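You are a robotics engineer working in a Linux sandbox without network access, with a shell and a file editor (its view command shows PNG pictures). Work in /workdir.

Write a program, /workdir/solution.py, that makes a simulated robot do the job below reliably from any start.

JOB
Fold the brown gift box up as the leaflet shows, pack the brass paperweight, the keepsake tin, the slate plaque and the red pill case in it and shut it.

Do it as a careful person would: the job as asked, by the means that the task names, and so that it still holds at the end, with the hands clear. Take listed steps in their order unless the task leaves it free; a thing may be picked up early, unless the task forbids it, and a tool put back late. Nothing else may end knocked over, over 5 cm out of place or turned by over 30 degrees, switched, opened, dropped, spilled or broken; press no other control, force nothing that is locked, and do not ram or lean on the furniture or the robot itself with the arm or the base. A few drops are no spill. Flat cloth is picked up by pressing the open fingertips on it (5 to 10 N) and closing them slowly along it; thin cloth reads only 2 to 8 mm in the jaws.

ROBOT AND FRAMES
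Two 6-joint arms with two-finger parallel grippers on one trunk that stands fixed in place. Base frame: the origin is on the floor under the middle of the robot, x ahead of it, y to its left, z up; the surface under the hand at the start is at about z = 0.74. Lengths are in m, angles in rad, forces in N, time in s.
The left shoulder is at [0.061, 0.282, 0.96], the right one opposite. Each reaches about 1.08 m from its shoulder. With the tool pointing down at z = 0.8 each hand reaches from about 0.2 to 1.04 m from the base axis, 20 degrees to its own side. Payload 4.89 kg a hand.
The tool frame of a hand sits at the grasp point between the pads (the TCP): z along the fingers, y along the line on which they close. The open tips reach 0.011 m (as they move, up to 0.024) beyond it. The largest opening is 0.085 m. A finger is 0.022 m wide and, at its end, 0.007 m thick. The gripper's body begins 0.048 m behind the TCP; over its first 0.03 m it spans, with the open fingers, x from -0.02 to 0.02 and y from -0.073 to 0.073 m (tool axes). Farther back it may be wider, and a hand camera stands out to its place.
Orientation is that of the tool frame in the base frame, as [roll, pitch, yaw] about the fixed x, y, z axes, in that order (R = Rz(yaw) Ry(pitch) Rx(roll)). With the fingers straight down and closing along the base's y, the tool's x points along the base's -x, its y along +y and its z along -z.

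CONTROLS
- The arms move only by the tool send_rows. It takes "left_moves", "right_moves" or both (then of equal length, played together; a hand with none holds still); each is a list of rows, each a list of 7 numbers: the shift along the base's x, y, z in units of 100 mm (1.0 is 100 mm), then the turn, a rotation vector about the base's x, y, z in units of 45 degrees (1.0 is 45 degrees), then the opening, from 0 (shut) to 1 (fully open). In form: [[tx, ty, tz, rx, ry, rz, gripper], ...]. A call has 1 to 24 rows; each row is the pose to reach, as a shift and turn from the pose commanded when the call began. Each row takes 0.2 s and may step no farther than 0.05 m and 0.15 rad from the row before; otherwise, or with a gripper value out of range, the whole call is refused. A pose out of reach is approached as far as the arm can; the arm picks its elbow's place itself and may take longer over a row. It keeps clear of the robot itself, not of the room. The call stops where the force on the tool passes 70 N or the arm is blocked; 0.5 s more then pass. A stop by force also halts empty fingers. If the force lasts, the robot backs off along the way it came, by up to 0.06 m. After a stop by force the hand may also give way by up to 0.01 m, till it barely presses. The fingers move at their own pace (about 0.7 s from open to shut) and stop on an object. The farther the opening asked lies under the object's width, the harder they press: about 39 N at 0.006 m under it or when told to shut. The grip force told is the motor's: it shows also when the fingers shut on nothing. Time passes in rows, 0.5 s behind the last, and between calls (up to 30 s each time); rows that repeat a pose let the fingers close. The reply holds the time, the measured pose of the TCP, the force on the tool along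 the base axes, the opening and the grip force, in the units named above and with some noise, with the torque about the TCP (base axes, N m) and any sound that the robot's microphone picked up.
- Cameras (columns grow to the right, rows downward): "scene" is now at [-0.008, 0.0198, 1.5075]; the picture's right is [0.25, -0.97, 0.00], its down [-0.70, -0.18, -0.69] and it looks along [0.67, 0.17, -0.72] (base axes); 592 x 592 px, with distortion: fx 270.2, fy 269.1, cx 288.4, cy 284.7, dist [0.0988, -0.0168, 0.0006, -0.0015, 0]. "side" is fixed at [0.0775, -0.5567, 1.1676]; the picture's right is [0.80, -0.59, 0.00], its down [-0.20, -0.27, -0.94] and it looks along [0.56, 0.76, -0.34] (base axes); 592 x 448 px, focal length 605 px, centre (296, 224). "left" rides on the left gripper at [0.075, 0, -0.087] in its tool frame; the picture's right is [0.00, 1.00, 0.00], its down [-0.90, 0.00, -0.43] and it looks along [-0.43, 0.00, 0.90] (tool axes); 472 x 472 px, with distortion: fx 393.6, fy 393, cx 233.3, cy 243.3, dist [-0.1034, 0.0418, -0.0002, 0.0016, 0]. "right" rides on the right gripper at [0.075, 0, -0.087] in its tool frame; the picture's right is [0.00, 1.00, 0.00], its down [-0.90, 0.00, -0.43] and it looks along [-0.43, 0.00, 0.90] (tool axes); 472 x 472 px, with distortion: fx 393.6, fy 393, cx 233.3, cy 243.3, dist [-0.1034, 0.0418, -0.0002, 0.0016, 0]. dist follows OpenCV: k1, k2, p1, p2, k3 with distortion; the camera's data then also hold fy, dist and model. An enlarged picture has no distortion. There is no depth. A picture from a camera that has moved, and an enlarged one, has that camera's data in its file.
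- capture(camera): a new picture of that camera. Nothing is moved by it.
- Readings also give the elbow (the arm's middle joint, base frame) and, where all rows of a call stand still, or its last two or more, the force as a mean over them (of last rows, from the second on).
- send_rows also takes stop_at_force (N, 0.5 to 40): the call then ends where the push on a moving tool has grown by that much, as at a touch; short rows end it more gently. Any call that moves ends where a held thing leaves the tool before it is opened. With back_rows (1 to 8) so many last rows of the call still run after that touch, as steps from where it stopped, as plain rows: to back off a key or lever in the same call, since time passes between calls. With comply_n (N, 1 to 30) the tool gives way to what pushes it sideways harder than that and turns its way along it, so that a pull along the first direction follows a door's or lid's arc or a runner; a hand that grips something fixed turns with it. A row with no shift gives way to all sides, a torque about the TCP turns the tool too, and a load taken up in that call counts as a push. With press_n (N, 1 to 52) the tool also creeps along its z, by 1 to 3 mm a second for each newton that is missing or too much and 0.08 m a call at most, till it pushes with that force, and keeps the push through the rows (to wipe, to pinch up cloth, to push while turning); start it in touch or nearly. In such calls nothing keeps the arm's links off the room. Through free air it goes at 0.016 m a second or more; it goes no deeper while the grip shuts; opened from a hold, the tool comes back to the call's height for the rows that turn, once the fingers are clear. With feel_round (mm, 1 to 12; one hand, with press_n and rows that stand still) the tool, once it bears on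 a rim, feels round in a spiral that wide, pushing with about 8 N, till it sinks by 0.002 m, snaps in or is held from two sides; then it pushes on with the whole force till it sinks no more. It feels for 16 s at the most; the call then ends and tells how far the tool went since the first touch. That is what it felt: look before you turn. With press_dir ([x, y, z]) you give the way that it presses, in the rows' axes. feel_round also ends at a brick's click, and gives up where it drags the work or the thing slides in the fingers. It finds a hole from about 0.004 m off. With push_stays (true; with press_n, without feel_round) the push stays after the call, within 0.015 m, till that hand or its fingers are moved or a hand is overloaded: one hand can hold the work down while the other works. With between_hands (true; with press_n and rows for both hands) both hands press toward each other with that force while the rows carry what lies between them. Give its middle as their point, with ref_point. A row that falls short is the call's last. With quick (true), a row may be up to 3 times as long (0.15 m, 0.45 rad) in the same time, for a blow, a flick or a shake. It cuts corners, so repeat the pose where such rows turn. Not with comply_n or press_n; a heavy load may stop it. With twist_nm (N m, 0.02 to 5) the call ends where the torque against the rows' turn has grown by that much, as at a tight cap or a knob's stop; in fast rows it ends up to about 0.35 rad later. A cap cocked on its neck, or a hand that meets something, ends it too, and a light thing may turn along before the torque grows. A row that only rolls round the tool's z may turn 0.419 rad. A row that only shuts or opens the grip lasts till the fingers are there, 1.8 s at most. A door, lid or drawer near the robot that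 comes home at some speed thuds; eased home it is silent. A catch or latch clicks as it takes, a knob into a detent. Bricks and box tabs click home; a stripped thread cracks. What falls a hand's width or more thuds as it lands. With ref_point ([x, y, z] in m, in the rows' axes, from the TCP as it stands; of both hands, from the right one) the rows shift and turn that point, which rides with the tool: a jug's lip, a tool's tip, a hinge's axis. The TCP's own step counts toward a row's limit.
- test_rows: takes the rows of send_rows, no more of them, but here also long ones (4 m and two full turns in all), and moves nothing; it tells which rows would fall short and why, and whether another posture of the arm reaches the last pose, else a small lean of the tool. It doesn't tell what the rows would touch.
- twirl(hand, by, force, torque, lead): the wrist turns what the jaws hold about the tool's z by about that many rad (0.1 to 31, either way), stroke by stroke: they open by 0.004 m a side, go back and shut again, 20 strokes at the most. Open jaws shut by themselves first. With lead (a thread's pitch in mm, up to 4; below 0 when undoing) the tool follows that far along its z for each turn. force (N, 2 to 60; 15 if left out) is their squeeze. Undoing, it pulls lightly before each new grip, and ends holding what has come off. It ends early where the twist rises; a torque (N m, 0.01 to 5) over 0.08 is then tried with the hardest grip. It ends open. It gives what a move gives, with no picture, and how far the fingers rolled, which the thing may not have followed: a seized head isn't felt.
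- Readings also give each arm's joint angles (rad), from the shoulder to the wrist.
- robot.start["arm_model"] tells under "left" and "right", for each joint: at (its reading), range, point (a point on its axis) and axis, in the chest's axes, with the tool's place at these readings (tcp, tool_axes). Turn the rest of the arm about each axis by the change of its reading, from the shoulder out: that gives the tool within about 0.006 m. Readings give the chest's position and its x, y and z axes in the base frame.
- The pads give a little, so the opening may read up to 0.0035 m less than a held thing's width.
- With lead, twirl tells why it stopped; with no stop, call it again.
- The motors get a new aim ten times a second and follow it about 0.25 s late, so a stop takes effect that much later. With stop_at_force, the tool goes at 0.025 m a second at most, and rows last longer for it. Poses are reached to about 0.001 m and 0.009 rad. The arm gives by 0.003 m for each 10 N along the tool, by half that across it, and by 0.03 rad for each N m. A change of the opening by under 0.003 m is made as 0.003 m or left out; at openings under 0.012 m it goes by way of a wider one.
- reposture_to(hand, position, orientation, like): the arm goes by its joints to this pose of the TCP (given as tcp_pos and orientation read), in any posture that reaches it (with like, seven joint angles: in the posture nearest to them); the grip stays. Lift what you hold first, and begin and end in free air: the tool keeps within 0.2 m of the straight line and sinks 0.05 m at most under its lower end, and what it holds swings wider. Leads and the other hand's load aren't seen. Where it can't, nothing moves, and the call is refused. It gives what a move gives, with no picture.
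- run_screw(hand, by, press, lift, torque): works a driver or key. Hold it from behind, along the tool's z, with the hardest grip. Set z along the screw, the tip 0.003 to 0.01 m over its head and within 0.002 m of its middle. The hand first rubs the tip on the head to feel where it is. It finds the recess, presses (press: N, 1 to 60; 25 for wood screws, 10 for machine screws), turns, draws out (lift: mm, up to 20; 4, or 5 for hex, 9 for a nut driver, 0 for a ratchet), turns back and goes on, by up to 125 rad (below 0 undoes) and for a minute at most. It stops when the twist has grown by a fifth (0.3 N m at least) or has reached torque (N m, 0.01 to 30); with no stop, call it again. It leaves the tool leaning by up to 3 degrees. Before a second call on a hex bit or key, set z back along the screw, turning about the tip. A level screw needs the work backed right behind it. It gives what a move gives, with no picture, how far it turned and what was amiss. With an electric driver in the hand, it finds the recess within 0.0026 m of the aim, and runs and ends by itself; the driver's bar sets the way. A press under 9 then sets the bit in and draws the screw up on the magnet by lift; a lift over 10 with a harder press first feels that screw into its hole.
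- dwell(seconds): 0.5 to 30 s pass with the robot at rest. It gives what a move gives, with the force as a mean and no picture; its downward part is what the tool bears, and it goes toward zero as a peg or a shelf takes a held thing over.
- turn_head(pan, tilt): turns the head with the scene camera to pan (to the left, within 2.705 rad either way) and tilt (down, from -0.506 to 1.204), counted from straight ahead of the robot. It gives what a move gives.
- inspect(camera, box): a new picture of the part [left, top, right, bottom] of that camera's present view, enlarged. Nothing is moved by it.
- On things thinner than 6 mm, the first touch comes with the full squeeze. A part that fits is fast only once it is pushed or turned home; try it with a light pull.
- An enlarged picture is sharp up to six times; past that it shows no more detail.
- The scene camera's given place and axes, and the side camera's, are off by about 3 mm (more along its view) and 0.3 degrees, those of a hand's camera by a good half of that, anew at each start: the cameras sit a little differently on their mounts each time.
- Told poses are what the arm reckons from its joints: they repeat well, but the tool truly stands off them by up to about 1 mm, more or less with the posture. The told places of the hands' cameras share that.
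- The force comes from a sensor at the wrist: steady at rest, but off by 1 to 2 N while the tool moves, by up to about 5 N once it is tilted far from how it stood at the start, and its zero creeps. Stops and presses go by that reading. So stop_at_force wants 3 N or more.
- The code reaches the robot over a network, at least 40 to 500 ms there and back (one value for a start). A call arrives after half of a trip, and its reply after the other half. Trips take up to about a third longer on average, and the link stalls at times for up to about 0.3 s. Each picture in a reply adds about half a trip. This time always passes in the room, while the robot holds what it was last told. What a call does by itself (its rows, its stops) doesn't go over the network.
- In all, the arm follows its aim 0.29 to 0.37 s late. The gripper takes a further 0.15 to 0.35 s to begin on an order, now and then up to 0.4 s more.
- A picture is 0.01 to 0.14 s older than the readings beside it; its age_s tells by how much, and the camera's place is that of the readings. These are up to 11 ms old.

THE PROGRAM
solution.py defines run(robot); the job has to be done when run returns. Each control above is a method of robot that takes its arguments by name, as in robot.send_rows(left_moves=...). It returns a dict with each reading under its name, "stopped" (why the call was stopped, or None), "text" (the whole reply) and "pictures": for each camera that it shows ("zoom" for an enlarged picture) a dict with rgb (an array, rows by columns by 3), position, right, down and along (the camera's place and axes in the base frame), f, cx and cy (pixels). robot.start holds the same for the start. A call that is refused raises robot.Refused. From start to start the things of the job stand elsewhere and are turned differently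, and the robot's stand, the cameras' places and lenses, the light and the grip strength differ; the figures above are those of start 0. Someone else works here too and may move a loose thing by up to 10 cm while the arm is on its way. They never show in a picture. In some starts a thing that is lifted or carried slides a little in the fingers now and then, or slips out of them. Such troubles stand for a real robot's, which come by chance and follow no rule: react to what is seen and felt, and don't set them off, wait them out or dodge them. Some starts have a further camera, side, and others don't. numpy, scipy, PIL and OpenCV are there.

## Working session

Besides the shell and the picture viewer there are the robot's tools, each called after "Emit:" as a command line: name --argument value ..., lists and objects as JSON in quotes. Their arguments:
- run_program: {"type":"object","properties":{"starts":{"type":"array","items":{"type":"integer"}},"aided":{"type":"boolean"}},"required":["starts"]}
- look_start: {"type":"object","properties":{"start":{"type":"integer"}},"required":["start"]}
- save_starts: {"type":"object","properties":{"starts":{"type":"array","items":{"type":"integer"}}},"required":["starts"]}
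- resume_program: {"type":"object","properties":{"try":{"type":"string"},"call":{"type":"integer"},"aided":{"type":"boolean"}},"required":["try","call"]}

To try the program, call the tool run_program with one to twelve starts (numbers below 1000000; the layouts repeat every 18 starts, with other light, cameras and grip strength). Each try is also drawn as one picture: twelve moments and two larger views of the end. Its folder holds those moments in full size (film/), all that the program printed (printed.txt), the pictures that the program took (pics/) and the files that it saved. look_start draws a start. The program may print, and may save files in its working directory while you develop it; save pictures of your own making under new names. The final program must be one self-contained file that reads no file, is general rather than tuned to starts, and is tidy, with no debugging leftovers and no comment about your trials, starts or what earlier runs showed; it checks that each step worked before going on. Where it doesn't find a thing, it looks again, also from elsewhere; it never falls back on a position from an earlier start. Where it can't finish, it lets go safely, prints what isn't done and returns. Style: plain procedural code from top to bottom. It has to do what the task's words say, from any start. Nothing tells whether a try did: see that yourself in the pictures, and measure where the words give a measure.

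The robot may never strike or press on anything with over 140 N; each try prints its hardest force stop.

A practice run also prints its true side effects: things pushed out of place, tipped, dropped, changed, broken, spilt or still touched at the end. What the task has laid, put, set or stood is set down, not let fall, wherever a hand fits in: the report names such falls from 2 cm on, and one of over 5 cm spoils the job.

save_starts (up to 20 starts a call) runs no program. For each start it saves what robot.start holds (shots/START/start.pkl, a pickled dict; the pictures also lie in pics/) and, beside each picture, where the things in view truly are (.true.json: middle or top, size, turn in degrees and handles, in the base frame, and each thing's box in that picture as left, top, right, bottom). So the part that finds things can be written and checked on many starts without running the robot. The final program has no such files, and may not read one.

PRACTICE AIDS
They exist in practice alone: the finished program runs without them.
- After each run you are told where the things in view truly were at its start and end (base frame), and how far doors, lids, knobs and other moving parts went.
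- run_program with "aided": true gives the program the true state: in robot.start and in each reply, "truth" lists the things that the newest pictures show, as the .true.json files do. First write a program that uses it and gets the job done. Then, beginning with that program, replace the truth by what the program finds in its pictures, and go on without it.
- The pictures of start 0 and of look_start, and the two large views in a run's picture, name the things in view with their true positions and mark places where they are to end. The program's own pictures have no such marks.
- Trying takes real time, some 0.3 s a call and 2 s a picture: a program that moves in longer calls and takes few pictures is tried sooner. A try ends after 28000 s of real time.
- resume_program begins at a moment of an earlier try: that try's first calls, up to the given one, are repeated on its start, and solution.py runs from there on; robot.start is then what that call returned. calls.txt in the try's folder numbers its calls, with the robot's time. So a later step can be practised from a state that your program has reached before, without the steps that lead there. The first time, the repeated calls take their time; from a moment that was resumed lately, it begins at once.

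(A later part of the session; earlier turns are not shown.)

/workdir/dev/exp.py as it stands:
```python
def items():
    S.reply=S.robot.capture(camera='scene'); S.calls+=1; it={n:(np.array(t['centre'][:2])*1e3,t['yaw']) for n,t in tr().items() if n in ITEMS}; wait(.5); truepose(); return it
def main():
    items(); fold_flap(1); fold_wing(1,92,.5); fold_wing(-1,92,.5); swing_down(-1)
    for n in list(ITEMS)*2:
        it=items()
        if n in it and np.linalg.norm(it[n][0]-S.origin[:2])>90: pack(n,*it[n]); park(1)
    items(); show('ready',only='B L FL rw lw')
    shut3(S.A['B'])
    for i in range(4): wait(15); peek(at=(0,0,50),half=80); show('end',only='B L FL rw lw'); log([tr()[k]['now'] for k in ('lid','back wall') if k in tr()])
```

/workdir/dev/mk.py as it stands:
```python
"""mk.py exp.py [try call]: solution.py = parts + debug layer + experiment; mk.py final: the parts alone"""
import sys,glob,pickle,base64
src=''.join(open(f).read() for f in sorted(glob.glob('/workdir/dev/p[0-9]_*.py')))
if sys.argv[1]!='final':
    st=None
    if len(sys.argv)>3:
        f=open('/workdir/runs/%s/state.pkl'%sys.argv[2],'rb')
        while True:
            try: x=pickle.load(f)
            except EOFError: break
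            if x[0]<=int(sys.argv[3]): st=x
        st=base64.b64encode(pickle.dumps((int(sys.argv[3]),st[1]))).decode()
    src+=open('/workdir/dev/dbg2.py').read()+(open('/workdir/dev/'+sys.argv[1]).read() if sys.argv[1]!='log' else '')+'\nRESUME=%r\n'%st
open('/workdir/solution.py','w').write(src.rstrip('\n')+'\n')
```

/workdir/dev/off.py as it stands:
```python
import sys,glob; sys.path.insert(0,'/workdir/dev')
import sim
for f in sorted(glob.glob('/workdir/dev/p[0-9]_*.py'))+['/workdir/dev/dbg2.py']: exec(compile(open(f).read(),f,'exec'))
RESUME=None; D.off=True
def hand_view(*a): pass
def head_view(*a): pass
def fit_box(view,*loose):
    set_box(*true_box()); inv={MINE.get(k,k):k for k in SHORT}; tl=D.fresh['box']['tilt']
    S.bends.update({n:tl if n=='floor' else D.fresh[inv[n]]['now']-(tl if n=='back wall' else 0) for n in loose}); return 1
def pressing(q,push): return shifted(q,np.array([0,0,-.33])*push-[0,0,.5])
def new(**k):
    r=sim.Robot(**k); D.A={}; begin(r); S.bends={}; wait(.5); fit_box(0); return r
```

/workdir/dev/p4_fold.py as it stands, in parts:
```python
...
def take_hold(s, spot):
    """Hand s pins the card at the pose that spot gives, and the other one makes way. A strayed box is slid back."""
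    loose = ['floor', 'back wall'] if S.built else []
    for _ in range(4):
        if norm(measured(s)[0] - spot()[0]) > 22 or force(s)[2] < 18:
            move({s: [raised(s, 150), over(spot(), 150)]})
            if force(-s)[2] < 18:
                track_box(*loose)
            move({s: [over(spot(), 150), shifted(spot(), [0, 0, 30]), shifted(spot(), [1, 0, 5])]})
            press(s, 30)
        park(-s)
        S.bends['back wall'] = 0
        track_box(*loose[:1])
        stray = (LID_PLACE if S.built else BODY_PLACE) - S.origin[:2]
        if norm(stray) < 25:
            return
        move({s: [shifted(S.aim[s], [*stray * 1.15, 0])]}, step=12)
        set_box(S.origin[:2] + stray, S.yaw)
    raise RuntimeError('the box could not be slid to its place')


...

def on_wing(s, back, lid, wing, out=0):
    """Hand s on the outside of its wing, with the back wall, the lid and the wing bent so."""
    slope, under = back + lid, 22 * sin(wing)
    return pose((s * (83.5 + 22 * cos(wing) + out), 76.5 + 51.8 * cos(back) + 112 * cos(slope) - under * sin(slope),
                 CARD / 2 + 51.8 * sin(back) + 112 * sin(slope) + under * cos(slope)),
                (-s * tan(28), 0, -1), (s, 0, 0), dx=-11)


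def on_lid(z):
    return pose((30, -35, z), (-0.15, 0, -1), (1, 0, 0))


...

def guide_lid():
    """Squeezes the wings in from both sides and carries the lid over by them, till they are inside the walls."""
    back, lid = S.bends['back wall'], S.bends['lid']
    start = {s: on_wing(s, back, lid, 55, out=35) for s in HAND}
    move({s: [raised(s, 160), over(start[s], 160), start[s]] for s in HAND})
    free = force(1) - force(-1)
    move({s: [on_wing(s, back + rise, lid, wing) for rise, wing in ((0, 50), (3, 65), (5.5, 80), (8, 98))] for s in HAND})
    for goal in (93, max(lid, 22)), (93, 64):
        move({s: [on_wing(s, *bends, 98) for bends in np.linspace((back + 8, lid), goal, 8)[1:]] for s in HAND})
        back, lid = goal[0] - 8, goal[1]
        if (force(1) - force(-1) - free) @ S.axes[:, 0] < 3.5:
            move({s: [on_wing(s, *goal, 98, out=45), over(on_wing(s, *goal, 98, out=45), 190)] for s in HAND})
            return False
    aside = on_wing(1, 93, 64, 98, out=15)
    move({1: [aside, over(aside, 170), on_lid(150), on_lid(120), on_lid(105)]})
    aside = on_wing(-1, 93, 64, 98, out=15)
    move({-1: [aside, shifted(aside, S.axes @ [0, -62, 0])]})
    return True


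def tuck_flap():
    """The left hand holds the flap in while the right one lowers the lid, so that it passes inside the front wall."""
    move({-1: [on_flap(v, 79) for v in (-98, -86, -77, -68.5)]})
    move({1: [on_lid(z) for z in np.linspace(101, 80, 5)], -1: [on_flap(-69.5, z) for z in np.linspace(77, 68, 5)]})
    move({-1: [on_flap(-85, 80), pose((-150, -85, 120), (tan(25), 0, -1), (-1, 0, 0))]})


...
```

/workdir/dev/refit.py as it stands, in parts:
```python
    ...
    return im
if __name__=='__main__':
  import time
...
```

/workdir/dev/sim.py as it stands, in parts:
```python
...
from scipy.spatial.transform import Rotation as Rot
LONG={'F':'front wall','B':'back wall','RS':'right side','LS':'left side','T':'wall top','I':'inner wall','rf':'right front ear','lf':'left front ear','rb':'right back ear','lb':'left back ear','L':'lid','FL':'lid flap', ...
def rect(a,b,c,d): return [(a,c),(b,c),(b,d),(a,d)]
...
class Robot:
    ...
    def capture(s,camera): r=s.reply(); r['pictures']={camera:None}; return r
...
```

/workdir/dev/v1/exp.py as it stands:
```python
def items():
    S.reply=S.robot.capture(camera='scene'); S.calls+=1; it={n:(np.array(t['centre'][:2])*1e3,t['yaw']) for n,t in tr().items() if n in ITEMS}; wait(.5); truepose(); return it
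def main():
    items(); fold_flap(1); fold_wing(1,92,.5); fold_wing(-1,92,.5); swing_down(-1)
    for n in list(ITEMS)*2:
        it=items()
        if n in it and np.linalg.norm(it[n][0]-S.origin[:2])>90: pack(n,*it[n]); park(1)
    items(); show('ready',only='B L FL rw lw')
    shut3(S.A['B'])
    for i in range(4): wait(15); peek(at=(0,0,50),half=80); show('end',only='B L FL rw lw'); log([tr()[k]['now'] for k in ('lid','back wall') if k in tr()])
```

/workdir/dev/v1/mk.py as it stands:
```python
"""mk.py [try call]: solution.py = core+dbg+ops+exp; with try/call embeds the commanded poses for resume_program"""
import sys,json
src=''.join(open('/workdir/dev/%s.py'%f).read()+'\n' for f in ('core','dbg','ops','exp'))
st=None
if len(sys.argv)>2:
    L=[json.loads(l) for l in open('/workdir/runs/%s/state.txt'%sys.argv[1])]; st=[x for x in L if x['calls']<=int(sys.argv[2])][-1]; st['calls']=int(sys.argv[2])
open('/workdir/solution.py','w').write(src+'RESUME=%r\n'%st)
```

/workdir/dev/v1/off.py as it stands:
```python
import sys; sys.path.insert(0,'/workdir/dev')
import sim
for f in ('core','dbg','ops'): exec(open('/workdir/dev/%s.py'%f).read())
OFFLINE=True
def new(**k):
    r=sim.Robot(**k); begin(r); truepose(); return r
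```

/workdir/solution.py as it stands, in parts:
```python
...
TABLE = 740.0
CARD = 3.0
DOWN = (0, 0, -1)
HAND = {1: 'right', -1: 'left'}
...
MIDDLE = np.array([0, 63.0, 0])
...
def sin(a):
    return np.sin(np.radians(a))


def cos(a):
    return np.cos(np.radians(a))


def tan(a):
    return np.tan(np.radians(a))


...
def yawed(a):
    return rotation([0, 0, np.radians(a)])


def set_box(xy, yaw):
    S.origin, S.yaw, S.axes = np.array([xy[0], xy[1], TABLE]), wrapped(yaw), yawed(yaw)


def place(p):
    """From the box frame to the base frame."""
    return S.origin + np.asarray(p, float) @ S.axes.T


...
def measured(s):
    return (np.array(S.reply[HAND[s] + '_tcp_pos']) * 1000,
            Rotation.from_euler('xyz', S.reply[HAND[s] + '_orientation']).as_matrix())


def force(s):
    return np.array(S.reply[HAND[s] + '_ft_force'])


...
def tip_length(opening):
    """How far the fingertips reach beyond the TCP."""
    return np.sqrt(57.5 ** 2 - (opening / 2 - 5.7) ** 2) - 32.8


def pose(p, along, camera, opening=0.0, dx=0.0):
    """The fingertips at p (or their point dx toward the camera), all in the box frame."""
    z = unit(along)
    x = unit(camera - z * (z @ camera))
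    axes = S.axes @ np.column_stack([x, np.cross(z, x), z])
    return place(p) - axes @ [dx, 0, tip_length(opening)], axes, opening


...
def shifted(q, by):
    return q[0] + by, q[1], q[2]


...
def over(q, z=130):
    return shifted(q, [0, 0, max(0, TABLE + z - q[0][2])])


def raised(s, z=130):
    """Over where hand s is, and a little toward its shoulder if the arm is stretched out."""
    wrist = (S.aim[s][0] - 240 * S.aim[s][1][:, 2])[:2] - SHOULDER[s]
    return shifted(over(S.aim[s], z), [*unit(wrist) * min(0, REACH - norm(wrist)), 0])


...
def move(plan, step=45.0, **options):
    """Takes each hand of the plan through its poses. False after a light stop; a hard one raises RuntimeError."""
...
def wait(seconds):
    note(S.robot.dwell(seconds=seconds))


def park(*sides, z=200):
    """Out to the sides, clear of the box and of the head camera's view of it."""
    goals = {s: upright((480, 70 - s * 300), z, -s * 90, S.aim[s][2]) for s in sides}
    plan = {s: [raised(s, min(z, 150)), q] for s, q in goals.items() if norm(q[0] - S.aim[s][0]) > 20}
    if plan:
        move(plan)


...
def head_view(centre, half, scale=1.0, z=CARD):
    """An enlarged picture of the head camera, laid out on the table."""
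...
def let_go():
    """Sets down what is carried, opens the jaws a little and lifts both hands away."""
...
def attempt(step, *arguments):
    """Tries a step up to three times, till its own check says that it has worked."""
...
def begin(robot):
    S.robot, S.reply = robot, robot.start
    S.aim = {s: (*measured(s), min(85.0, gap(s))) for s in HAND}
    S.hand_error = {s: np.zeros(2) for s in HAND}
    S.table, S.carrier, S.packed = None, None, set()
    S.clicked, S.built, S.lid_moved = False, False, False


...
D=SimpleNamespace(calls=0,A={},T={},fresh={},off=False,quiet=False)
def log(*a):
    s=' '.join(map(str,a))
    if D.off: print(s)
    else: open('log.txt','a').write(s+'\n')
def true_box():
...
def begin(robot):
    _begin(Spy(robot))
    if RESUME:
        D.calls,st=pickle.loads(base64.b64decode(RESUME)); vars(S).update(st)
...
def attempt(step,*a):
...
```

```bash
cd /workdir; time python3 /tmp/sens.py "[(22,0),(22,2),(19,2),(16,2),(16,3.5),(14,3)]" "[(0,0,0),(4,0,0),(-4,0,0),(0,4,0),(0,-4,0),(0,0,3),(0,0,6),(0,0,-3),(0,0,-6),(0,3,3),(0,-3,3),(0,-3,-3),(0,3,-3)]" "[.5]" | awk '{print}' | sed 's/, 0.5)//' 
```

```text
((22, 0), (0, 0, 0) True [15, 15, 13] [87, 96, 88, 88, 91] -92
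((22, 0), (4, 0, 0) True [15, 14, 12] [87, 96, 88, 88, 91] -93
((22, 0), (-4, 0, 0) True [15, 14, 12] [87, 96, 88, 88, 91] -91
((22, 0), (0, 4, 0) True [15, 15, 14] [87, 96, 88, 88, 91] -93
((22, 0), (0, -4, 0) True [15, 15, 14] [87, 95, 88, 88, 91] -91
((22, 0), (0, 0, 3) False [8, 7, 0] [51, 24, 56, 56, 91] -90
((22, 0), (0, 0, 6) False [0, 0, 0] [34, -1, 52, 52, 91] -90
((22, 0), (0, 0, -3) True [16, 15, 15] [87, 96, 88, 88, 91] -93
((22, 0), (0, 0, -6) True [20, 18, 18] [86, 96, 88, 88, 91] -97
((22, 0), (0, 3, 3) True [9, 8, 7] [53, 29, 55, 55, 91] -90
((22, 0), (0, -3, 3) False [8, 7, -1] [51, 27, 56, 56, 91] -90
((22, 0), (0, -3, -3) True [15, 15, 15] [87, 96, 88, 88, 91] -93
((22, 0), (0, 3, -3) True [16, 16, 15] [87, 96, 88, 88, 91] -94
((22, 2), (0, 0, 0) True [17, 14, 13] [86, 96, 88, 88, 91] -91
((22, 2), (4, 0, 0) True [18, 13, 11] [86, 96, 88, 88, 91] -91
((22, 2), (-4, 0, 0) True [18, 13, 11] [86, 96, 88, 88, 91] -91
((22, 2), (0, 4, 0) True [18, 13, 12] [86, 96, 88, 88, 91] -92
((22, 2), (0, -4, 0) True [18, 16, 15] [86, 96, 88, 88, 91] -90
((22, 2), (0, 0, 3) False [8, 0, 0] [49, 0, 59, 59, 91] -90
((22, 2), (0, 0, 6) False [0, 0, 0] [34, -1, 52, 52, 91] -90
((22, 2), (0, 0, -3) True [21, 17, 17] [86, 96, 88, 88, 91] -90
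((22, 2), (0, 0, -6) True [26, 25, 25] [86, 96, 88, 88, 91] -92
((22, 2), (0, 3, 3) False [9, 7, 0] [51, 0, 58, 58, 91] -90
((22, 2), (0, -3, 3) False [8, 0, 0] [49, 0, 58, 58, 91] -90
((22, 2), (0, -3, -3) True [21, 18, 17] [86, 96, 88, 88, 91] -90
((22, 2), (0, 3, -3) True [22, 18, 17] [86, 96, 88, 88, 91] -92
((19, 2), (0, 0, 0) True [18, 15, 15] [86, 96, 88, 88, 91] -91
((19, 2), (4, 0, 0) True [18, 13, 11] [86, 96, 88, 88, 91] -92
((19, 2), (-4, 0, 0) True [18, 13, 11] [86, 96, 88, 88, 91] -91
((19, 2), (0, 4, 0) True [19, 15, 14] [86, 96, 88, 88, 91] -92
((19, 2), (0, -4, 0) True [18, 16, 15] [87, 95, 88, 88, 91] -90
((19, 2), (0, 0, 3) True [17, 14, 13] [87, 96, 88, 88, 91] -91
((19, 2), (0, 0, 6) False [0, 0, 0] [34, -1, 52, 52, 91] -90
((19, 2), (0, 0, -3) True [22, 21, 21] [86, 96, 88, 88, 91] -91
((19, 2), (0, 0, -6) True [25, 24, 25] [86, 96, 88, 88, 91] -97
((19, 2), (0, 3, 3) True [19, 15, 14] [86, 96, 88, 88, 91] -91
((19, 2), (0, -3, 3) False [8, 7, 0] [51, 2, 57, 57, 91] -90
((19, 2), (0, -3, -3) True [21, 21, 19] [87, 95, 88, 88, 91] -90
((19, 2), (0, 3, -3) True [23, 23, 21] [86, 96, 88, 88, 91] -92
((16, 2), (0, 0, 0) True [19, 18, 17] [87, 96, 88, 88, 91] -90
((16, 2), (4, 0, 0) True [19, 15, 13] [86, 96, 88, 88, 91] -92
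((16, 2), (-4, 0, 0) True [19, 15, 13] [86, 96, 88, 88, 91] -91
((16, 2), (0, 4, 0) True [19, 17, 16] [86, 96, 88, 88, 91] -92
((16, 2), (0, -4, 0) True [18, 18, 17] [87, 95, 88, 88, 91] -90
((16, 2), (0, 0, 3) True [19, 19, 18] [87, 96, 88, 88, 91] -90
((16, 2), (0, 0, 6) False [7, 0, 0] [41, -1, 57, 57, 91] -90
((16, 2), (0, 0, -3) True [21, 21, 21] [87, 96, 88, 88, 91] -92
((16, 2), (0, 0, -6) True [28, 28, 15] [86, 96, 88, 88, 91] -99
((16, 2), (0, 3, 3) True [19, 18, 17] [86, 96, 88, 88, 91] -91
((16, 2), (0, -3, 3) True [18, 17, 16] [87, 95, 88, 88, 91] -90
((16, 2), (0, -3, -3) True [21, 21, 19] [87, 96, 88, 88, 91] -91
((16, 2), (0, 3, -3) True [22, 21, 22] [86, 96, 88, 88, 91] -94
((16, 3.5), (0, 0, 0) True [20, 15, 14] [86, 96, 88, 88, 91] -91
((16, 3.5), (4, 0, 0) True [19, 13, 11] [53, 35, 56, 64, 91] -90
((16, 3.5), (-4, 0, 0) True [19, 13, 11] [85, 96, 88, 88, 91] -90
((16, 3.5), (0, 4, 0) True [21, 13, 11] [86, 96, 88, 88, 91] -92
((16, 3.5), (0, -4, 0) True [20, 16, 15] [85, 95, 88, 88, 91] -90
((16, 3.5), (0, 0, 3) True [22, 16, 15] [86, 96, 88, 88, 91] -90
((16, 3.5), (0, 0, 6) False [7, 0, 0] [37, -1, 58, 58, 91] -90
((16, 3.5), (0, 0, -3) True [27, 27, 25] [86, 96, 88, 88, 91] -90
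((16, 3.5), (0, 0, -6) True [32, 31, 30] [86, 96, 88, 88, 91] -98
((16, 3.5), (0, 3, 3) True [21, 14, 13] [86, 96, 88, 88, 91] -91
((16, 3.5), (0, -3, 3) True [19, 16, 15] [85, 95, 88, 88, 91] -90
((16, 3.5), (0, -3, -3) True [26, 23, 21] [87, 95, 88, 88, 91] -90
((16, 3.5), (0, 3, -3) True [28, 28, 27] [86, 97, 88, 88, 91] -91
((14, 3), (0, 0, 0) True [21, 17, 16] [87, 96, 88, 88, 91] -90
((14, 3), (4, 0, 0) True [21, 15, 13] [86, 96, 88, 88, 91] -91
((14, 3), (-4, 0, 0) True [21, 15, 13] [86, 96, 88, 88, 91] -91
((14, 3), (0, 4, 0) True [21, 17, 16] [86, 96, 88, 88, 91] -92
((14, 3), (0, -4, 0) True [20, 18, 17] [87, 95, 88, 88, 91] -90
((14, 3), (0, 0, 3) True [22, 20, 19] [87, 96, 88, 88, 91] -90
((14, 3), (0, 0, 6) False [7, 0, 0] [44, 0, 58, 58, 91] -90
((14, 3), (0, 0, -3) True [25, 25, 24] [87, 96, 88, 88, 91] -92
((14, 3), (0, 0, -6) True [32, 32, 10] [53, 29, 58, 58, 91] -91
((14, 3), (0, 3, 3) True [20, 15, 14] [86, 96, 88, 88, 91] -91
((14, 3), (0, -3, 3) True [22, 21, 20] [87, 95, 88, 88, 91] -90
((14, 3), (0, -3, -3) True [24, 24, 23] [87, 96, 88, 88, 91] -91
((14, 3), (0, 3, -3) True [24, 25, 25] [86, 96, 88, 88, 91] -93
real	2m4.276s
user	4m5.311s
sys	0m0.177s
```

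```bash
cd /workdir; cat > /tmp/sens.py <<'EOF'
import sys,itertools,multiprocessing as mp,re
def one(a):
    (depth,w,rise),(du,dv,dB),mu,(B0,L0,W0)=a
    G={}
    exec(open('/workdir/dev/off.py').read(),G)
    G['log']=lambda *a:None
    s=open('/workdir/dev/p4_fold.py').read()
    s=s[s.index('def on_wing'):s.index('def tuck_flap')]
    s=s.replace('22 * sin','%g * sin'%depth).replace('22 * cos','%g * cos'%depth).replace('((0, 50), (3, 65), (5.5, 80), (8, 98))','np.linspace((0,50),(%g,%g),4)'%(rise,w)).replace(', 98',', %g'%w).replace('back + 8','back + %g'%rise).replace('goal[0] - 8','goal[0] - %g'%rise)
    exec(s,G)
    import numpy as np
    items={'w':((.466,.06,.7435+.008),(.03,.05,.008),.58)}
    r=G['new'](c=(.466,.06),latch=True,pre=dict(B=B0,rw=W0,lw=W0,FL=151,**({'L':L0} if L0 else {})),items=items,mu=mu)
    S=G['S']; S.bends={'back wall':G['D'].fresh['back wall']['now']+dB,'lid':G['D'].fresh['lid']['now']}
    G['park'](1,-1)
    G['set_box'](S.origin[:2]+S.axes[:2,:2]@[du,dv],S.yaw)
    fs=[]; mv=G['move']
    def m(p,**k):
        x=mv(p,**k); fs.append(round(float((G['force'](1)-G['force'](-1))@S.axes[:,0]))); return x
    G['move']=m
    ok=G['guide_lid']()
    if ok:
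        G['tuck_flap'](); mv({1:[G['on_lid'](50)]},stop_at_force=15); G['wait'](10); mv({1:[G['on_lid'](150)]}); G['wait'](1)
    T=G['D'].fresh; tb=G['true_box']()
    res=[round(T[k]['now']) for k in('back wall','lid','right lid wing','left lid wing','lid flap')]
    return a,ok,fs[1:4],res,round(tb[1]), res[0]+res[1]>175
if __name__=='__main__':
    V=eval(sys.argv[1]); E=eval(sys.argv[2]); MU=eval(sys.argv[3]); P=eval(sys.argv[4])
    with mp.Pool() as p:
        R=p.map(one,list(itertools.product(V,E,MU,P)))
    for v in V:
        rs=[x for x in R if x[0][0]==v]
        print(v,'ok %d/%d'%(sum(x[-1] for x in rs),len(rs)),'maxyaw',max(abs(x[4]+90) for x in rs),'fails:',[(x[0][1],x[0][2],x[0][3][0],x[1]) for x in rs if not x[-1]])
EOF
time python3 /tmp/sens.py "[(22,98,8),(16,105,8),(16,105,5),(16,105,2),(16,101,5),(19,102,5),(19,102,2),(13,107,5)]" "[(0,0,0),(4,0,0),(-4,0,0),(0,0,2),(0,0,4),(0,0,6),(0,0,-2),(0,0,-4),(0,0,-6),(2,3,3),(2,-3,3),(-2,-3,-3),(-2,3,-3)]" "[.5]" "[(60,0,86),(47,0,86)]"
```

```text
(22, 98, 8) ok 20/26 maxyaw 9 fails: [((0, 0, 4), 0.5, 60, False), ((0, 0, 4), 0.5, 47, False), ((0, 0, 6), 0.5, 60, False), ((0, 0, 6), 0.5, 47, False), ((2, -3, 3), 0.5, 60, True), ((2, -3, 3), 0.5, 47, True)]
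(16, 105, 8) ok 22/26 maxyaw 8 fails: [((0, 0, 6), 0.5, 60, False), ((0, 0, 6), 0.5, 47, False), ((0, 0, -6), 0.5, 60, True), ((0, 0, -6), 0.5, 47, True)]
(16, 105, 5) ok 22/26 maxyaw 8 fails: [((0, 0, 6), 0.5, 60, False), ((0, 0, 6), 0.5, 47, False), ((0, 0, -6), 0.5, 60, True), ((0, 0, -6), 0.5, 47, True)]
(16, 105, 2) ok 22/26 maxyaw 8 fails: [((0, 0, 6), 0.5, 60, False), ((0, 0, 6), 0.5, 47, False), ((0, 0, -6), 0.5, 60, True), ((0, 0, -6), 0.5, 47, True)]
(16, 101, 5) ok 20/26 maxyaw 9 fails: [((0, 0, 6), 0.5, 60, False), ((0, 0, 6), 0.5, 47, False), ((0, 0, -6), 0.5, 60, True), ((0, 0, -6), 0.5, 47, True), ((-2, 3, -3), 0.5, 60, True), ((-2, 3, -3), 0.5, 47, True)]
(19, 102, 5) ok 23/26 maxyaw 9 fails: [((0, 0, 4), 0.5, 60, False), ((0, 0, 6), 0.5, 60, False), ((0, 0, 6), 0.5, 47, False)]
(19, 102, 2) ok 23/26 maxyaw 9 fails: [((0, 0, 4), 0.5, 60, False), ((0, 0, 6), 0.5, 60, False), ((0, 0, 6), 0.5, 47, False)]
(13, 107, 5) ok 19/26 maxyaw 9 fails: [((0, 0, 6), 0.5, 60, False), ((0, 0, 6), 0.5, 47, False), ((0, 0, -6), 0.5, 60, True), ((0, 0, -6), 0.5, 47, True), ((-2, -3, -3), 0.5, 47, True), ((-2, 3, -3), 0.5, 60, True), ((-2, 3, -3), 0.5, 47, True)]
real	6m12.572s
user	12m19.691s
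sys	0m0.321s
```

```bash
cd /workdir; sed -n '/^def on_wing/,/^def tuck_flap/p' dev/p4_fold.py; cat dev/e26.py
```

```text
def on_wing(s, back, lid, wing, out=0):
    """Hand s on the outside of its wing, with the back wall, the lid and the wing bent so."""
    slope, under = back + lid, 22 * sin(wing)
    return pose((s * (83.5 + 22 * cos(wing) + out), 76.5 + 51.8 * cos(back) + 112 * cos(slope) - under * sin(slope),
                 CARD / 2 + 51.8 * sin(back) + 112 * sin(slope) + under * cos(slope)),
                (-s * tan(28), 0, -1), (s, 0, 0), dx=-11)


def on_lid(z):
    return pose((30, -35, z), (-0.15, 0, -1), (1, 0, 0))


def on_flap(v, z):
    return pose((-50, v, z), (tan(25), tan(17), -1), (-1, 0, 0))


def guide_lid():
    """Squeezes the wings in from both sides and carries the lid over by them, till they are inside the walls."""
    back, lid = S.bends['back wall'], S.bends['lid']
    start = {s: on_wing(s, back, lid, 55, out=35) for s in HAND}
    move({s: [raised(s, 160), over(start[s], 160), start[s]] for s in HAND})
    free = force(1) - force(-1)
    move({s: [on_wing(s, back + rise, lid, wing) for rise, wing in ((0, 50), (3, 65), (5.5, 80), (8, 98))] for s in HAND})
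    for goal in (93, max(lid, 22)), (93, 64):
        move({s: [on_wing(s, *bends, 98) for bends in np.linspace((back + 8, lid), goal, 8)[1:]] for s in HAND})
        back, lid = goal[0] - 8, goal[1]
        if (force(1) - force(-1) - free) @ S.axes[:, 0] < 3.5:
            move({s: [on_wing(s, *goal, 98, out=45), over(on_wing(s, *goal, 98, out=45), 190)] for s in HAND})
            return False
    aside = on_wing(1, 93, 64, 98, out=15)
    move({1: [aside, over(aside, 170), on_lid(150), on_lid(120), on_lid(105)]})
    aside = on_wing(-1, 93, 64, 98, out=15)
    move({-1: [aside, shifted(aside, S.axes @ [0, -62, 0])]})
    return True


def tuck_flap():

def run(robot):
    begin(robot)
    def tell(t):
        p,ax=measured(-1); c=(p+ax@[11,0,24.5]-S.origin)@S.axes
        log(t,'corner',c,'z',np.degrees(ax[:,2]@S.axes),'F',force(-1)@S.axes,'R',(measured(1)[0]-S.origin)@S.axes,force(1)@S.axes,'T',D.fresh.get('wall top',{}).get('now'),'click',S.clicked,S.reply['stopped'])
    S.aim[-1]=(*measured(-1),0)
    top = pose((-55,V,57),(tan(22),-tan(TILT),-1),(-1,0,0),dx=11)
    move({-1: [raised(-1, 110), over(top, 110), shifted(top, [1, 0, 6])]}); tell('over')
    press(-1, 52); tell('press'); S.robot.capture(camera='left')
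    work(1, [opened(S.aim[1], 16)]); tell('open'); S.robot.capture(camera='left')
    for i in range(4): wait(0.7); tell(i)
    S.robot.capture(camera='left')
    work(1, [opened(S.aim[1], 0)]); tell('shut'); S.robot.capture(camera='left')
    for i in range(6): wait(0.7); tell(i)
    S.robot.capture(camera='left')
V,TILT=-68.5,0
```

```bash
cd /workdir; python3 - <<'EOF'
p='dev/p4_fold.py'; s=open(p).read()
a=s.index('def on_wing'); b=s.index('def on_lid')
s=s[:a]+'''def on_wing(s, back, lid, wing=103, out=0):
    """Hand s on the outside of its wing, with the back wall, the lid and the wing bent so."""
    slope, under = back + lid, 18 * sin(wing)
    return pose((s * (83.5 + 18 * cos(wing) + out), 76.5 + 51.8 * cos(back) + 112 * cos(slope) - under * sin(slope),
                 CARD / 2 + 51.8 * sin(back) + 112 * sin(slope) + under * cos(slope)),
                (-s * tan(28), 0, -1), (s, 0, 0), dx=-11)


'''+s[b:]
a=s.index('def guide_lid'); b=s.index('def tuck_flap')
s=s[:a]+'''def guide_lid():
    """Squeezes the wings in from both sides and carries the lid over by them, till they are inside the walls."""
    back, lid = S.bends['back wall'], S.bends['lid']
    start = {s: on_wing(s, back, lid, 55, out=35) for s in HAND}
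    move({s: [raised(s, 160), over(start[s], 160), start[s]] for s in HAND})
    free = force(1) - force(-1)
    move({s: [on_wing(s, back + rise, lid, wing) for rise, wing in np.linspace((0, 50), (6, 103), 4)] for s in HAND})
    stages = (back + 6, lid), (93, max(lid, 22)), (93, 64)
    for here, goal in zip(stages, stages[1:]):
        move({s: [on_wing(s, *bends) for bends in np.linspace(here, goal, 8)[1:]] for s in HAND})
        if (force(1) - force(-1) - free) @ S.axes[:, 0] < 3.5:
            move({s: [on_wing(s, *goal, out=45), over(on_wing(s, *goal, out=45), 190)] for s in HAND})
            return False
    aside = {s: on_wing(s, *stages[-1], out=16) for s in HAND}
    move({1: [aside[1], over(aside[1], 170), on_lid(150), on_lid(120), on_lid(105)]})
    move({-1: [aside[-1], shifted(aside[-1], S.axes @ [0, -62, 0])]})
    return True


'''+s[b:]
open(p,'w').write(s)
EOF
cat > dev/e27.py <<'EOF'

def run(robot):
    begin(robot)
    S.pressing=set()
    S.aim={s:(*measured(s),S.aim[s][2]) for s in HAND}
    log('bends',S.bends)
    S.bends['back wall']+=DB
    print(attempt(shut)); let_go()
DB=3
EOF
sed -n '240,250p' runs/053_start146/calls.txt | cut -c1-150
python3 dev/mk.py e27.py 053_start146 244; python3 -c "import ast;ast.parse(open('solution.py').read())"
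```

```text
240 543.1 s send_rows
241 544.4 s send_rows
242 547.8 s send_rows
243 548.1 s inspect
244 550.6 s inspect
245 554.5 s send_rows
246 556.2 s send_rows
247 558.6 s send_rows
248 560.9 s send_rows
249 563.6 s send_rows
250 565.2 s send_rows
```

Emit:
resume_program --try "053_start146" --call 244 --aided true

```text
start 146: the program ran to its end; ended at 590 s after 21 calls; force stops 0; side effects: none; picture: runs/059_start146/film.png
truly, at the start (base frame, m): brown gift box middle [0.534, 0.082, 0.741], turned -95.0 degrees; brass paperweight middle [0.603, -0.203, 0.748], turned 76.0 degrees; brown gift box inside top [0.536, 0.082, 0.743], turned -95.0 degrees; keepsake tin middle [0.497, -0.188, 0.749], turned -98.0 degrees; slate plaque middle [0.695, -0.197, 0.748], turned -159.0 degrees; red pill case middle [0.77, -0.308, 0.748], turned -66.0 degrees; blue column middle [0.598, -0.51, 0.767], turned -90.0 degrees; gold star middle [0.488, -0.53, 0.77], turned -90.0 degrees; wide foot ring middle [0.648, -0.565, 0.747], turned -90.0 degrees; silver collar middle [0.563, -0.57, 0.746], turned -90.0 degrees; brown gift box left side middle [0.543, 0.194, 0.741], turned to -0.0 degrees (shut 90.0, open 0.0); brown gift box left front ear middle [0.441, 0.202, 0.741], turned to -0.0 degrees (shut 90.0, open 0.0); brown gift box left back ear middle [0.644, 0.186, 0.741], turned to 0.0 degrees (shut 90.0, open 0.0); award plinth middle [0.6, -0.665, 0.798], turned -90.0 degrees; brown gift box front wall middle [0.432, 0.091, 0.741], turned to -0.0 degrees (shut 90.0, open 0.0); brown gift box back wall middle [0.636, 0.074, 0.741], turned to -0.0 degrees (shut 90.0, open 0.0)
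truly, at the end (base frame, m): brown gift box middle [0.447, 0.066, 0.741], turned -92.0 degrees; brass paperweight middle [0.479, 0.066, 0.751], turned 4.0 degrees; brown gift box inside top [0.449, 0.066, 0.743], turned -92.0 degrees; keepsake tin middle [0.421, 0.069, 0.752], turned 180.0 degrees; slate plaque middle [0.45, 0.119, 0.751], turned 177.0 degrees; red pill case middle [0.447, 0.018, 0.751], turned -2.0 degrees; brown gift box right lid wing middle [0.595, -0.032, 0.841], turned to 53.1 degrees (shut 90.0, open 0.0); brown gift box left lid wing middle [0.601, 0.156, 0.841], turned to 51.7 degrees (shut 90.0, open 0.0); brown gift box right side middle [0.444, -0.021, 0.767], turned to 89.6 degrees (shut 90.0, open 0.0); brown gift box left side middle [0.449, 0.152, 0.767], turned to 89.8 degrees (shut 90.0, open 0.0); brown gift box right back ear middle [0.521, 0.005, 0.767], turned to 85.6 degrees (shut 90.0, open 0.0); brown gift box left back ear middle [0.524, 0.122, 0.767], turned to 85.9 degrees (shut 90.0, open 0.0); brown gift box right front ear middle [0.372, 0.01, 0.767], turned to 89.6 degrees (shut 90.0, open 0.0); brown gift box left front ear middle [0.375, 0.125, 0.767], turned to 89.6 degrees (shut 90.0, open 0.0); wheel guard middle [0.568, 0.635, 0.773], turned 0.0 degrees; brown gift box lid flap middle [0.636, 0.06, 0.898], turned to 91.2 degrees (shut 90.0, open 0.0)
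truly, parts that move: brown gift box left side turns from 90 (shut) to 0 (open) degrees: -0 at the start, -0 to 146.7 on the way, 89.8 at the end; brown gift box left front ear turns from 90 (shut) to 0 (open) degrees: -0 at the start, -27.9 to 146.2 on the way, 89.6 at the end; brown gift box left back ear turns from 90 (shut) to 0 (open) degrees: 0 at the start, -27.9 to 144.8 on the way, 85.9 at the end; brown gift box front wall turns from 90 (shut) to 0 (open) degrees: -0 at the start, -0.1 to 90.5 on the way, 89.5 at the end; brown gift box back wall turns from 90 (shut) to 0 (open) degrees: -0 at the start, -0.5 to 48.4 on the way, 47.6 at the end; brown gift box right back ear turns from 90 (shut) to 0 (open) degrees: 0 at the start, -28.1 to 143.9 on the way, 85.6 at the end; brown gift box right side turns from 90 (shut) to 0 (open) degrees: -0 at the start, -0 to 146.9 on the way, 89.6 at the end; brown gift box right lid wing turns from 90 (shut) to 0 (open) degrees: 0 at the start, 0 to 96.7 on the way, 53.1 at the end
False
```

```bash
cd /workdir; cat runs/059_start146/log.txt | cut -c1-220; cat runs/059_start146/printed.txt
```

```text
bends {'back wall': np.float64(36.25), 'right back ear': 85, 'right front ear': 85, 'right side': 88, 'left back ear': 85, 'left front ear': 85, 'left side': 88, 'inner wall': 90, 'front wall': 90, 'wall top': 90, 'floor
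== shut  #244
#245 t554 park:5 T=93 RS=90 LS=90 rf=90 lf=90 rb=85 lb=86 rw=53 lw=52 @467,61,-91 
  fit#246 466.5,63.2,-91.1 moved [1.  0.5 0. ] a=0.91 err [-1.9 -0.5] -0.1 L=5(None) B=30(None)
#247 t557 guide_lid:4 B=36 FL=91 
#248 t559 guide_lid:6 B=48 
#249 t562 guide_lid:9 rb=90 lb=90 L=32 @455,62,-91 
#250 t563 guide_lid:11 rb=85 lb=86 L=10 
  FAILED
#251 t565 park:5 
  fit#252 456.0,64.5,-91.3 moved [-10.5   1.2  -0.2] a=0.92 err [-2.2  0.6] -0.3 L=19(None) B=26(None)
#253 t569 guide_lid:4 B=36 
#254 t571 guide_lid:6 B=47 
#255 t573 guide_lid:9 rb=90 lb=90 L=35 @451,64,-91 
#256 t575 guide_lid:11 rb=86 lb=86 L=12 
  FAILED
#257 t577 park:5 
  fit#258 452.0,66.0,-91.8 moved [-4.   1.5 -0.5] a=0.92 err [-2.7  0.9] -0.8 L=16(None) B=30(None)
#259 t580 guide_lid:4 B=37 
#260 t582 guide_lid:6 B=48 
#261 t584 guide_lid:9 rb=90 lb=90 L=35 @447,66,-92 
#262 t586 guide_lid:11 rb=86 lb=86 
  FAILED
#263 t587 let_go:5 
#264 t588 let_go:6 
#265 t590 park:5 
False
```

View /workdir/runs/059_start146/film.png

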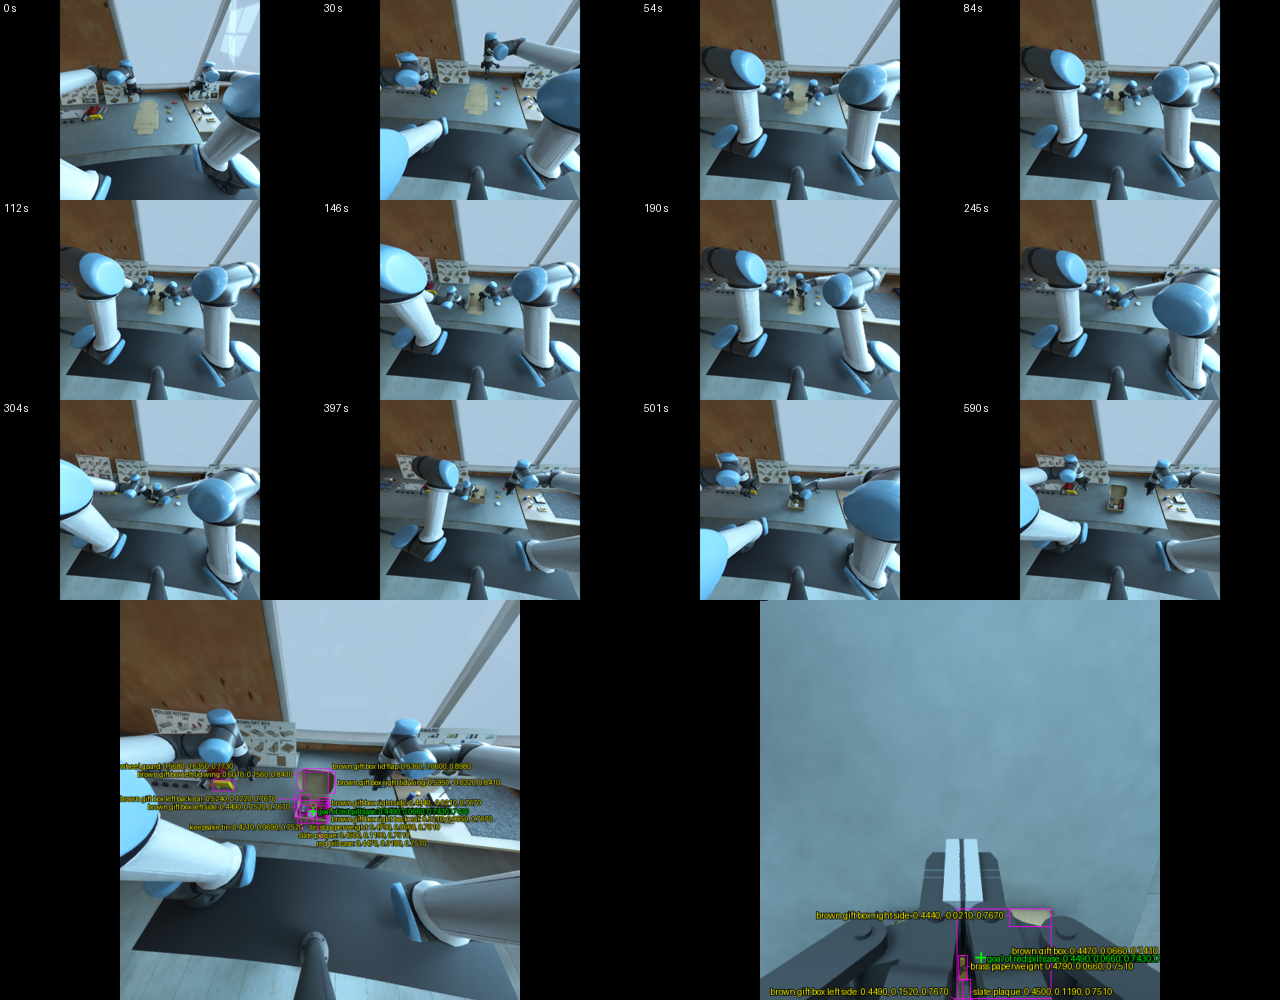

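```bash
cd /workdir
cat > dev/e28.py <<'EOF'

def run(robot):
    begin(robot)
    S.pressing=set()
    S.aim={s:(*measured(s),S.aim[s][2]) for s in HAND}
    views=[]
    def now(k): return D.T[k]['now']
    def look(tag):
        for i,q in enumerate([pose((130,90,260),DOWN,(1,0,0),85),pose((190,90,300),DOWN,(1,0,0),85),pose((210,110,220),(-tan(18),0,-1),(1,0,0),85)]):
            move({1:[raised(1,220),q]})
            r=S.robot.capture(camera='right'); p=r['pictures']['right']
            views.append(dict(tag=tag,i=i,pic={k:v for k,v in p.items() if k!='truth'},box=true_box(),B=now('back wall'),L=now('lid'),bends=dict(S.bends),origin=S.origin,yaw=S.yaw))
            pickle.dump(views,open('views.pkl','wb'))
        park(*HAND); head_view(place(MIDDLE),310)
    def ow(s,back,lid,wing,depth,out=0,lean=28):
        slope, under = back + lid, depth * sin(wing)
        return pose((s * (83.5 + depth * cos(wing) + out), 76.5 + 51.8 * cos(back) + 112 * cos(slope) - under * sin(slope),
                 CARD / 2 + 51.8 * sin(back) + 112 * sin(slope) + under * cos(slope)),(-s * tan(lean), 0, -1), (s, 0, 0), dx=-11)
    def depth_now(s):
        p,ax=measured(s); xy,yaw=true_box(); c=(p+ax@[-11,0,tip_length(0)]-[*xy,TABLE])@yawed(yaw)
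        B,L=now('back wall'),now('lid'); d=c[1:]-[76.5+51.8*cos(B),1.5+51.8*sin(B)]
        return np.array([c[0],d@[cos(B+L),sin(B+L)],d@[-sin(B+L),cos(B+L)]])
    look('first')
    for depth,path,dB in TESTS:
        wait(.5); set_box(*true_box()); back,lid=now('back wall')+dB,now('lid')
        start={s:ow(s,back,lid,55,depth,35) for s in HAND}
        move({s:[raised(s,160),over(start[s],160),start[s]] for s in HAND})
        move({s:[ow(s,back+r,lid,w,depth) for r,w in path] for s in HAND})
        log('   TEST',depth,path[-1],'dB',dB,'B0 %.1f B %.1f L %.1f'%(back-dB,now('back wall'),now('lid')),'wings',now('right lid wing'),now('left lid wing'),'tips',depth_now(1),depth_now(-1),'F %.1f'%((force(1)-force(-1))@S.axes[:,0]))
        move({s:[ow(s,back+path[-1][0],lid,55,depth,35),start[s]] for s in HAND})
P=((0,50),(3,65),(5.5,80),(8,98))
Q=((0,50),(0,65),(0,80),(0,98))
R=((0,50),(5,65),(9,80),(12,98))
TESTS=[(22,P,d) for d in (0,2,4,-2,-4)]+[(22,Q,d) for d in (0,2,4,-2)]+[(22,R,d) for d in (0,2,-2,-4)]
EOF
python3 dev/mk.py e28.py 053_start146 244; python3 -c "import ast;ast.parse(open('solution.py').read())"
```

```text
(no output)
```

Emit:
resume_program --try "053_start146" --call 244 --aided true

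```text
start 146: the program ran to its end; ended at 646 s after 60 calls; force stops 0; side effects: none; picture: runs/060_start146/film.png
truly, at the start (base frame, m): brown gift box middle [0.534, 0.082, 0.741], turned -95.0 degrees; brass paperweight middle [0.603, -0.203, 0.748], turned 76.0 degrees; brown gift box inside top [0.536, 0.082, 0.743], turned -95.0 degrees; keepsake tin middle [0.497, -0.188, 0.749], turned -98.0 degrees; slate plaque middle [0.695, -0.197, 0.748], turned -159.0 degrees; red pill case middle [0.77, -0.308, 0.748], turned -66.0 degrees; blue column middle [0.598, -0.51, 0.767], turned -90.0 degrees; gold star middle [0.488, -0.53, 0.77], turned -90.0 degrees; wide foot ring middle [0.648, -0.565, 0.747], turned -90.0 degrees; silver collar middle [0.563, -0.57, 0.746], turned -90.0 degrees; brown gift box left side middle [0.543, 0.194, 0.741], turned to -0.0 degrees (shut 90.0, open 0.0); brown gift box left front ear middle [0.441, 0.202, 0.741], turned to -0.0 degrees (shut 90.0, open 0.0); brown gift box left back ear middle [0.644, 0.186, 0.741], turned to 0.0 degrees (shut 90.0, open 0.0); award plinth middle [0.6, -0.665, 0.798], turned -90.0 degrees; brown gift box front wall middle [0.432, 0.091, 0.741], turned to -0.0 degrees (shut 90.0, open 0.0); brown gift box back wall middle [0.636, 0.074, 0.741], turned to -0.0 degrees (shut 90.0, open 0.0)
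truly, at the end (base frame, m): brown gift box middle [0.475, 0.061, 0.741], turned -92.0 degrees; brass paperweight middle [0.506, 0.061, 0.751], turned 3.0 degrees; brown gift box inside top [0.476, 0.061, 0.743], turned -92.0 degrees; keepsake tin middle [0.449, 0.064, 0.752], turned 179.0 degrees; slate plaque middle [0.478, 0.114, 0.751], turned 177.0 degrees; red pill case middle [0.473, 0.013, 0.751], turned -3.0 degrees; brown gift box left lid wing middle [0.646, 0.148, 0.83], turned to 52.9 degrees (shut 90.0, open 0.0); brown gift box right lid wing middle [0.638, -0.04, 0.83], turned to 53.2 degrees (shut 90.0, open 0.0); brown gift box lid flap middle [0.693, 0.052, 0.875], turned to 91.2 degrees (shut 90.0, open 0.0); brown gift box lid middle [0.649, 0.054, 0.815], turned to 0.2 degrees (shut 90.0, open 0.0); brown gift box left back ear middle [0.552, 0.116, 0.767], turned to 85.7 degrees (shut 90.0, open 0.0); brown gift box right back ear middle [0.548, 0.0, 0.767], turned to 85.4 degrees (shut 90.0, open 0.0); brown gift box back wall middle [0.572, 0.057, 0.757], turned to 37.0 degrees (shut 90.0, open 0.0); brown gift box left side middle [0.478, 0.147, 0.767], turned to 89.8 degrees (shut 90.0, open 0.0); brown gift box right side middle [0.471, -0.026, 0.767], turned to 89.6 degrees (shut 90.0, open 0.0); brown gift box left front ear middle [0.403, 0.121, 0.767], turned to 89.6 degrees (shut 90.0, open 0.0)
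truly, parts that move: brown gift box left side turns from 90 (shut) to 0 (open) degrees: -0 at the start, -0 to 89.8 on the way, 89.8 at the end; brown gift box left front ear turns from 90 (shut) to 0 (open) degrees: -0 at the start, -0 to 89.6 on the way, 89.6 at the end; brown gift box left back ear turns from 90 (shut) to 0 (open) degrees: 0 at the start, 0 to 87 on the way, 85.7 at the end; brown gift box front wall turns from 90 (shut) to 0 (open) degrees: -0 at the start, -0 to -0 on the way, -0 at the end; brown gift box back wall turns from 90 (shut) to 0 (open) degrees: -0 at the start, -0 to 50.3 on the way, 37 at the end; brown gift box left lid wing turns from 90 (shut) to 0 (open) degrees: 51.6 at the start, 51.6 to 93.1 on the way, 52.9 at the end; brown gift box right lid wing turns from 90 (shut) to 0 (open) degrees: 53.1 at the start, 53.1 to 93.6 on the way, 53.2 at the end; brown gift box lid flap turns from 90 (shut) to 0 (open) degrees: 91.2 at the start, 91.2 to 91.2 on the way, 91.2 at the end
```

```bash
cd /workdir; grep TEST runs/060_start146/log.txt | cut -c1-220; ls runs/060_start146/pics runs/060_start146
```

```text
   TEST 22 (8, 98) dB 0 B0 36.1 B 45.9 L 0.1 wings 91.2 91.4 tips [ 82.8 112.7  16.6] [-82.8 112.6  16.3] F 10.8
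   TEST 22 (8, 98) dB 2 B0 37.1 B 46.9 L 0.2 wings 92.2 92.4 tips [ 81.6 112.5  22.9] [-82.7 111.6  23.4] F 10.1
   TEST 22 (8, 98) dB 4 B0 37.0 B 45.2 L 0.2 wings 93.2 92.7 tips [ 81.7 110.3  32.9] [-81.3 110.2  32.3] F 5.3
   TEST 22 (8, 98) dB -2 B0 36.9 B 45.3 L 0.2 wings 90.5 90.5 tips [ 83.  113.2  14.4] [-82.8 112.9  14.9] F 12.4
   TEST 22 (8, 98) dB -4 B0 37.0 B 50.0 L 1.7 wings 53.3 52.6 tips [ 80.6 114.   -6.8] [-81.2 113.   -7.3] F -0.0
   TEST 22 (0, 98) dB 0 B0 36.9 B 38.7 L 0.1 wings 93.0 90.8 tips [ 81.9 112.6  17.7] [-83.3 112.1  16.9] F 12.1
   TEST 22 (0, 98) dB 2 B0 37.8 B 39.2 L 0.1 wings 93.1 91.7 tips [ 82.1 111.9  23.8] [-82.2 112.4  22.6] F 8.8
   TEST 22 (0, 98) dB 4 B0 37.7 B 37.9 L 0.1 wings 93.6 93.1 tips [ 81.5 110.6  33.1] [-81.1 110.7  32.2] F 6.3
   TEST 22 (0, 98) dB -2 B0 37.9 B 45.5 L 1.1 wings 53.4 53.0 tips [ 80.8 113.2  -6.9] [-80.8 113.6  -8.1] F 1.4
   TEST 22 (12, 98) dB 0 B0 37.1 B 49.6 L 0.2 wings 93.4 91.3 tips [ 81.3 112.1  21.3] [-83.1 111.6  20.9] F 10.3
   TEST 22 (12, 98) dB 2 B0 36.7 B 50.3 L 0.9 wings 92.5 91.9 tips [ 82.1 111.   23.5] [-82.5 111.8  21.8] F 9.3
   TEST 22 (12, 98) dB -2 B0 36.5 B 49.6 L 0.1 wings 88.9 89.9 tips [ 82.8 113.   13.7] [-83.6 112.4  13.8] F 13.2
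   TEST 22 (12, 98) dB -4 B0 36.8 B 49.9 L 0.3 wings 82.2 82.6 tips [ 83.9 113.1   7.1] [-83.8 113.7   6.4] F 18.3
runs/060_start146:
calls.txt
film
film.png
log.txt
pics
printed.txt
solution.py
state.pkl
views.pkl

runs/060_start146/pics:
289_zoom.json
289_zoom.png
291_right.json
291_right.png
293_right.json
293_right.png
295_right.json
295_right.png
297_zoom.json
297_zoom.png
```

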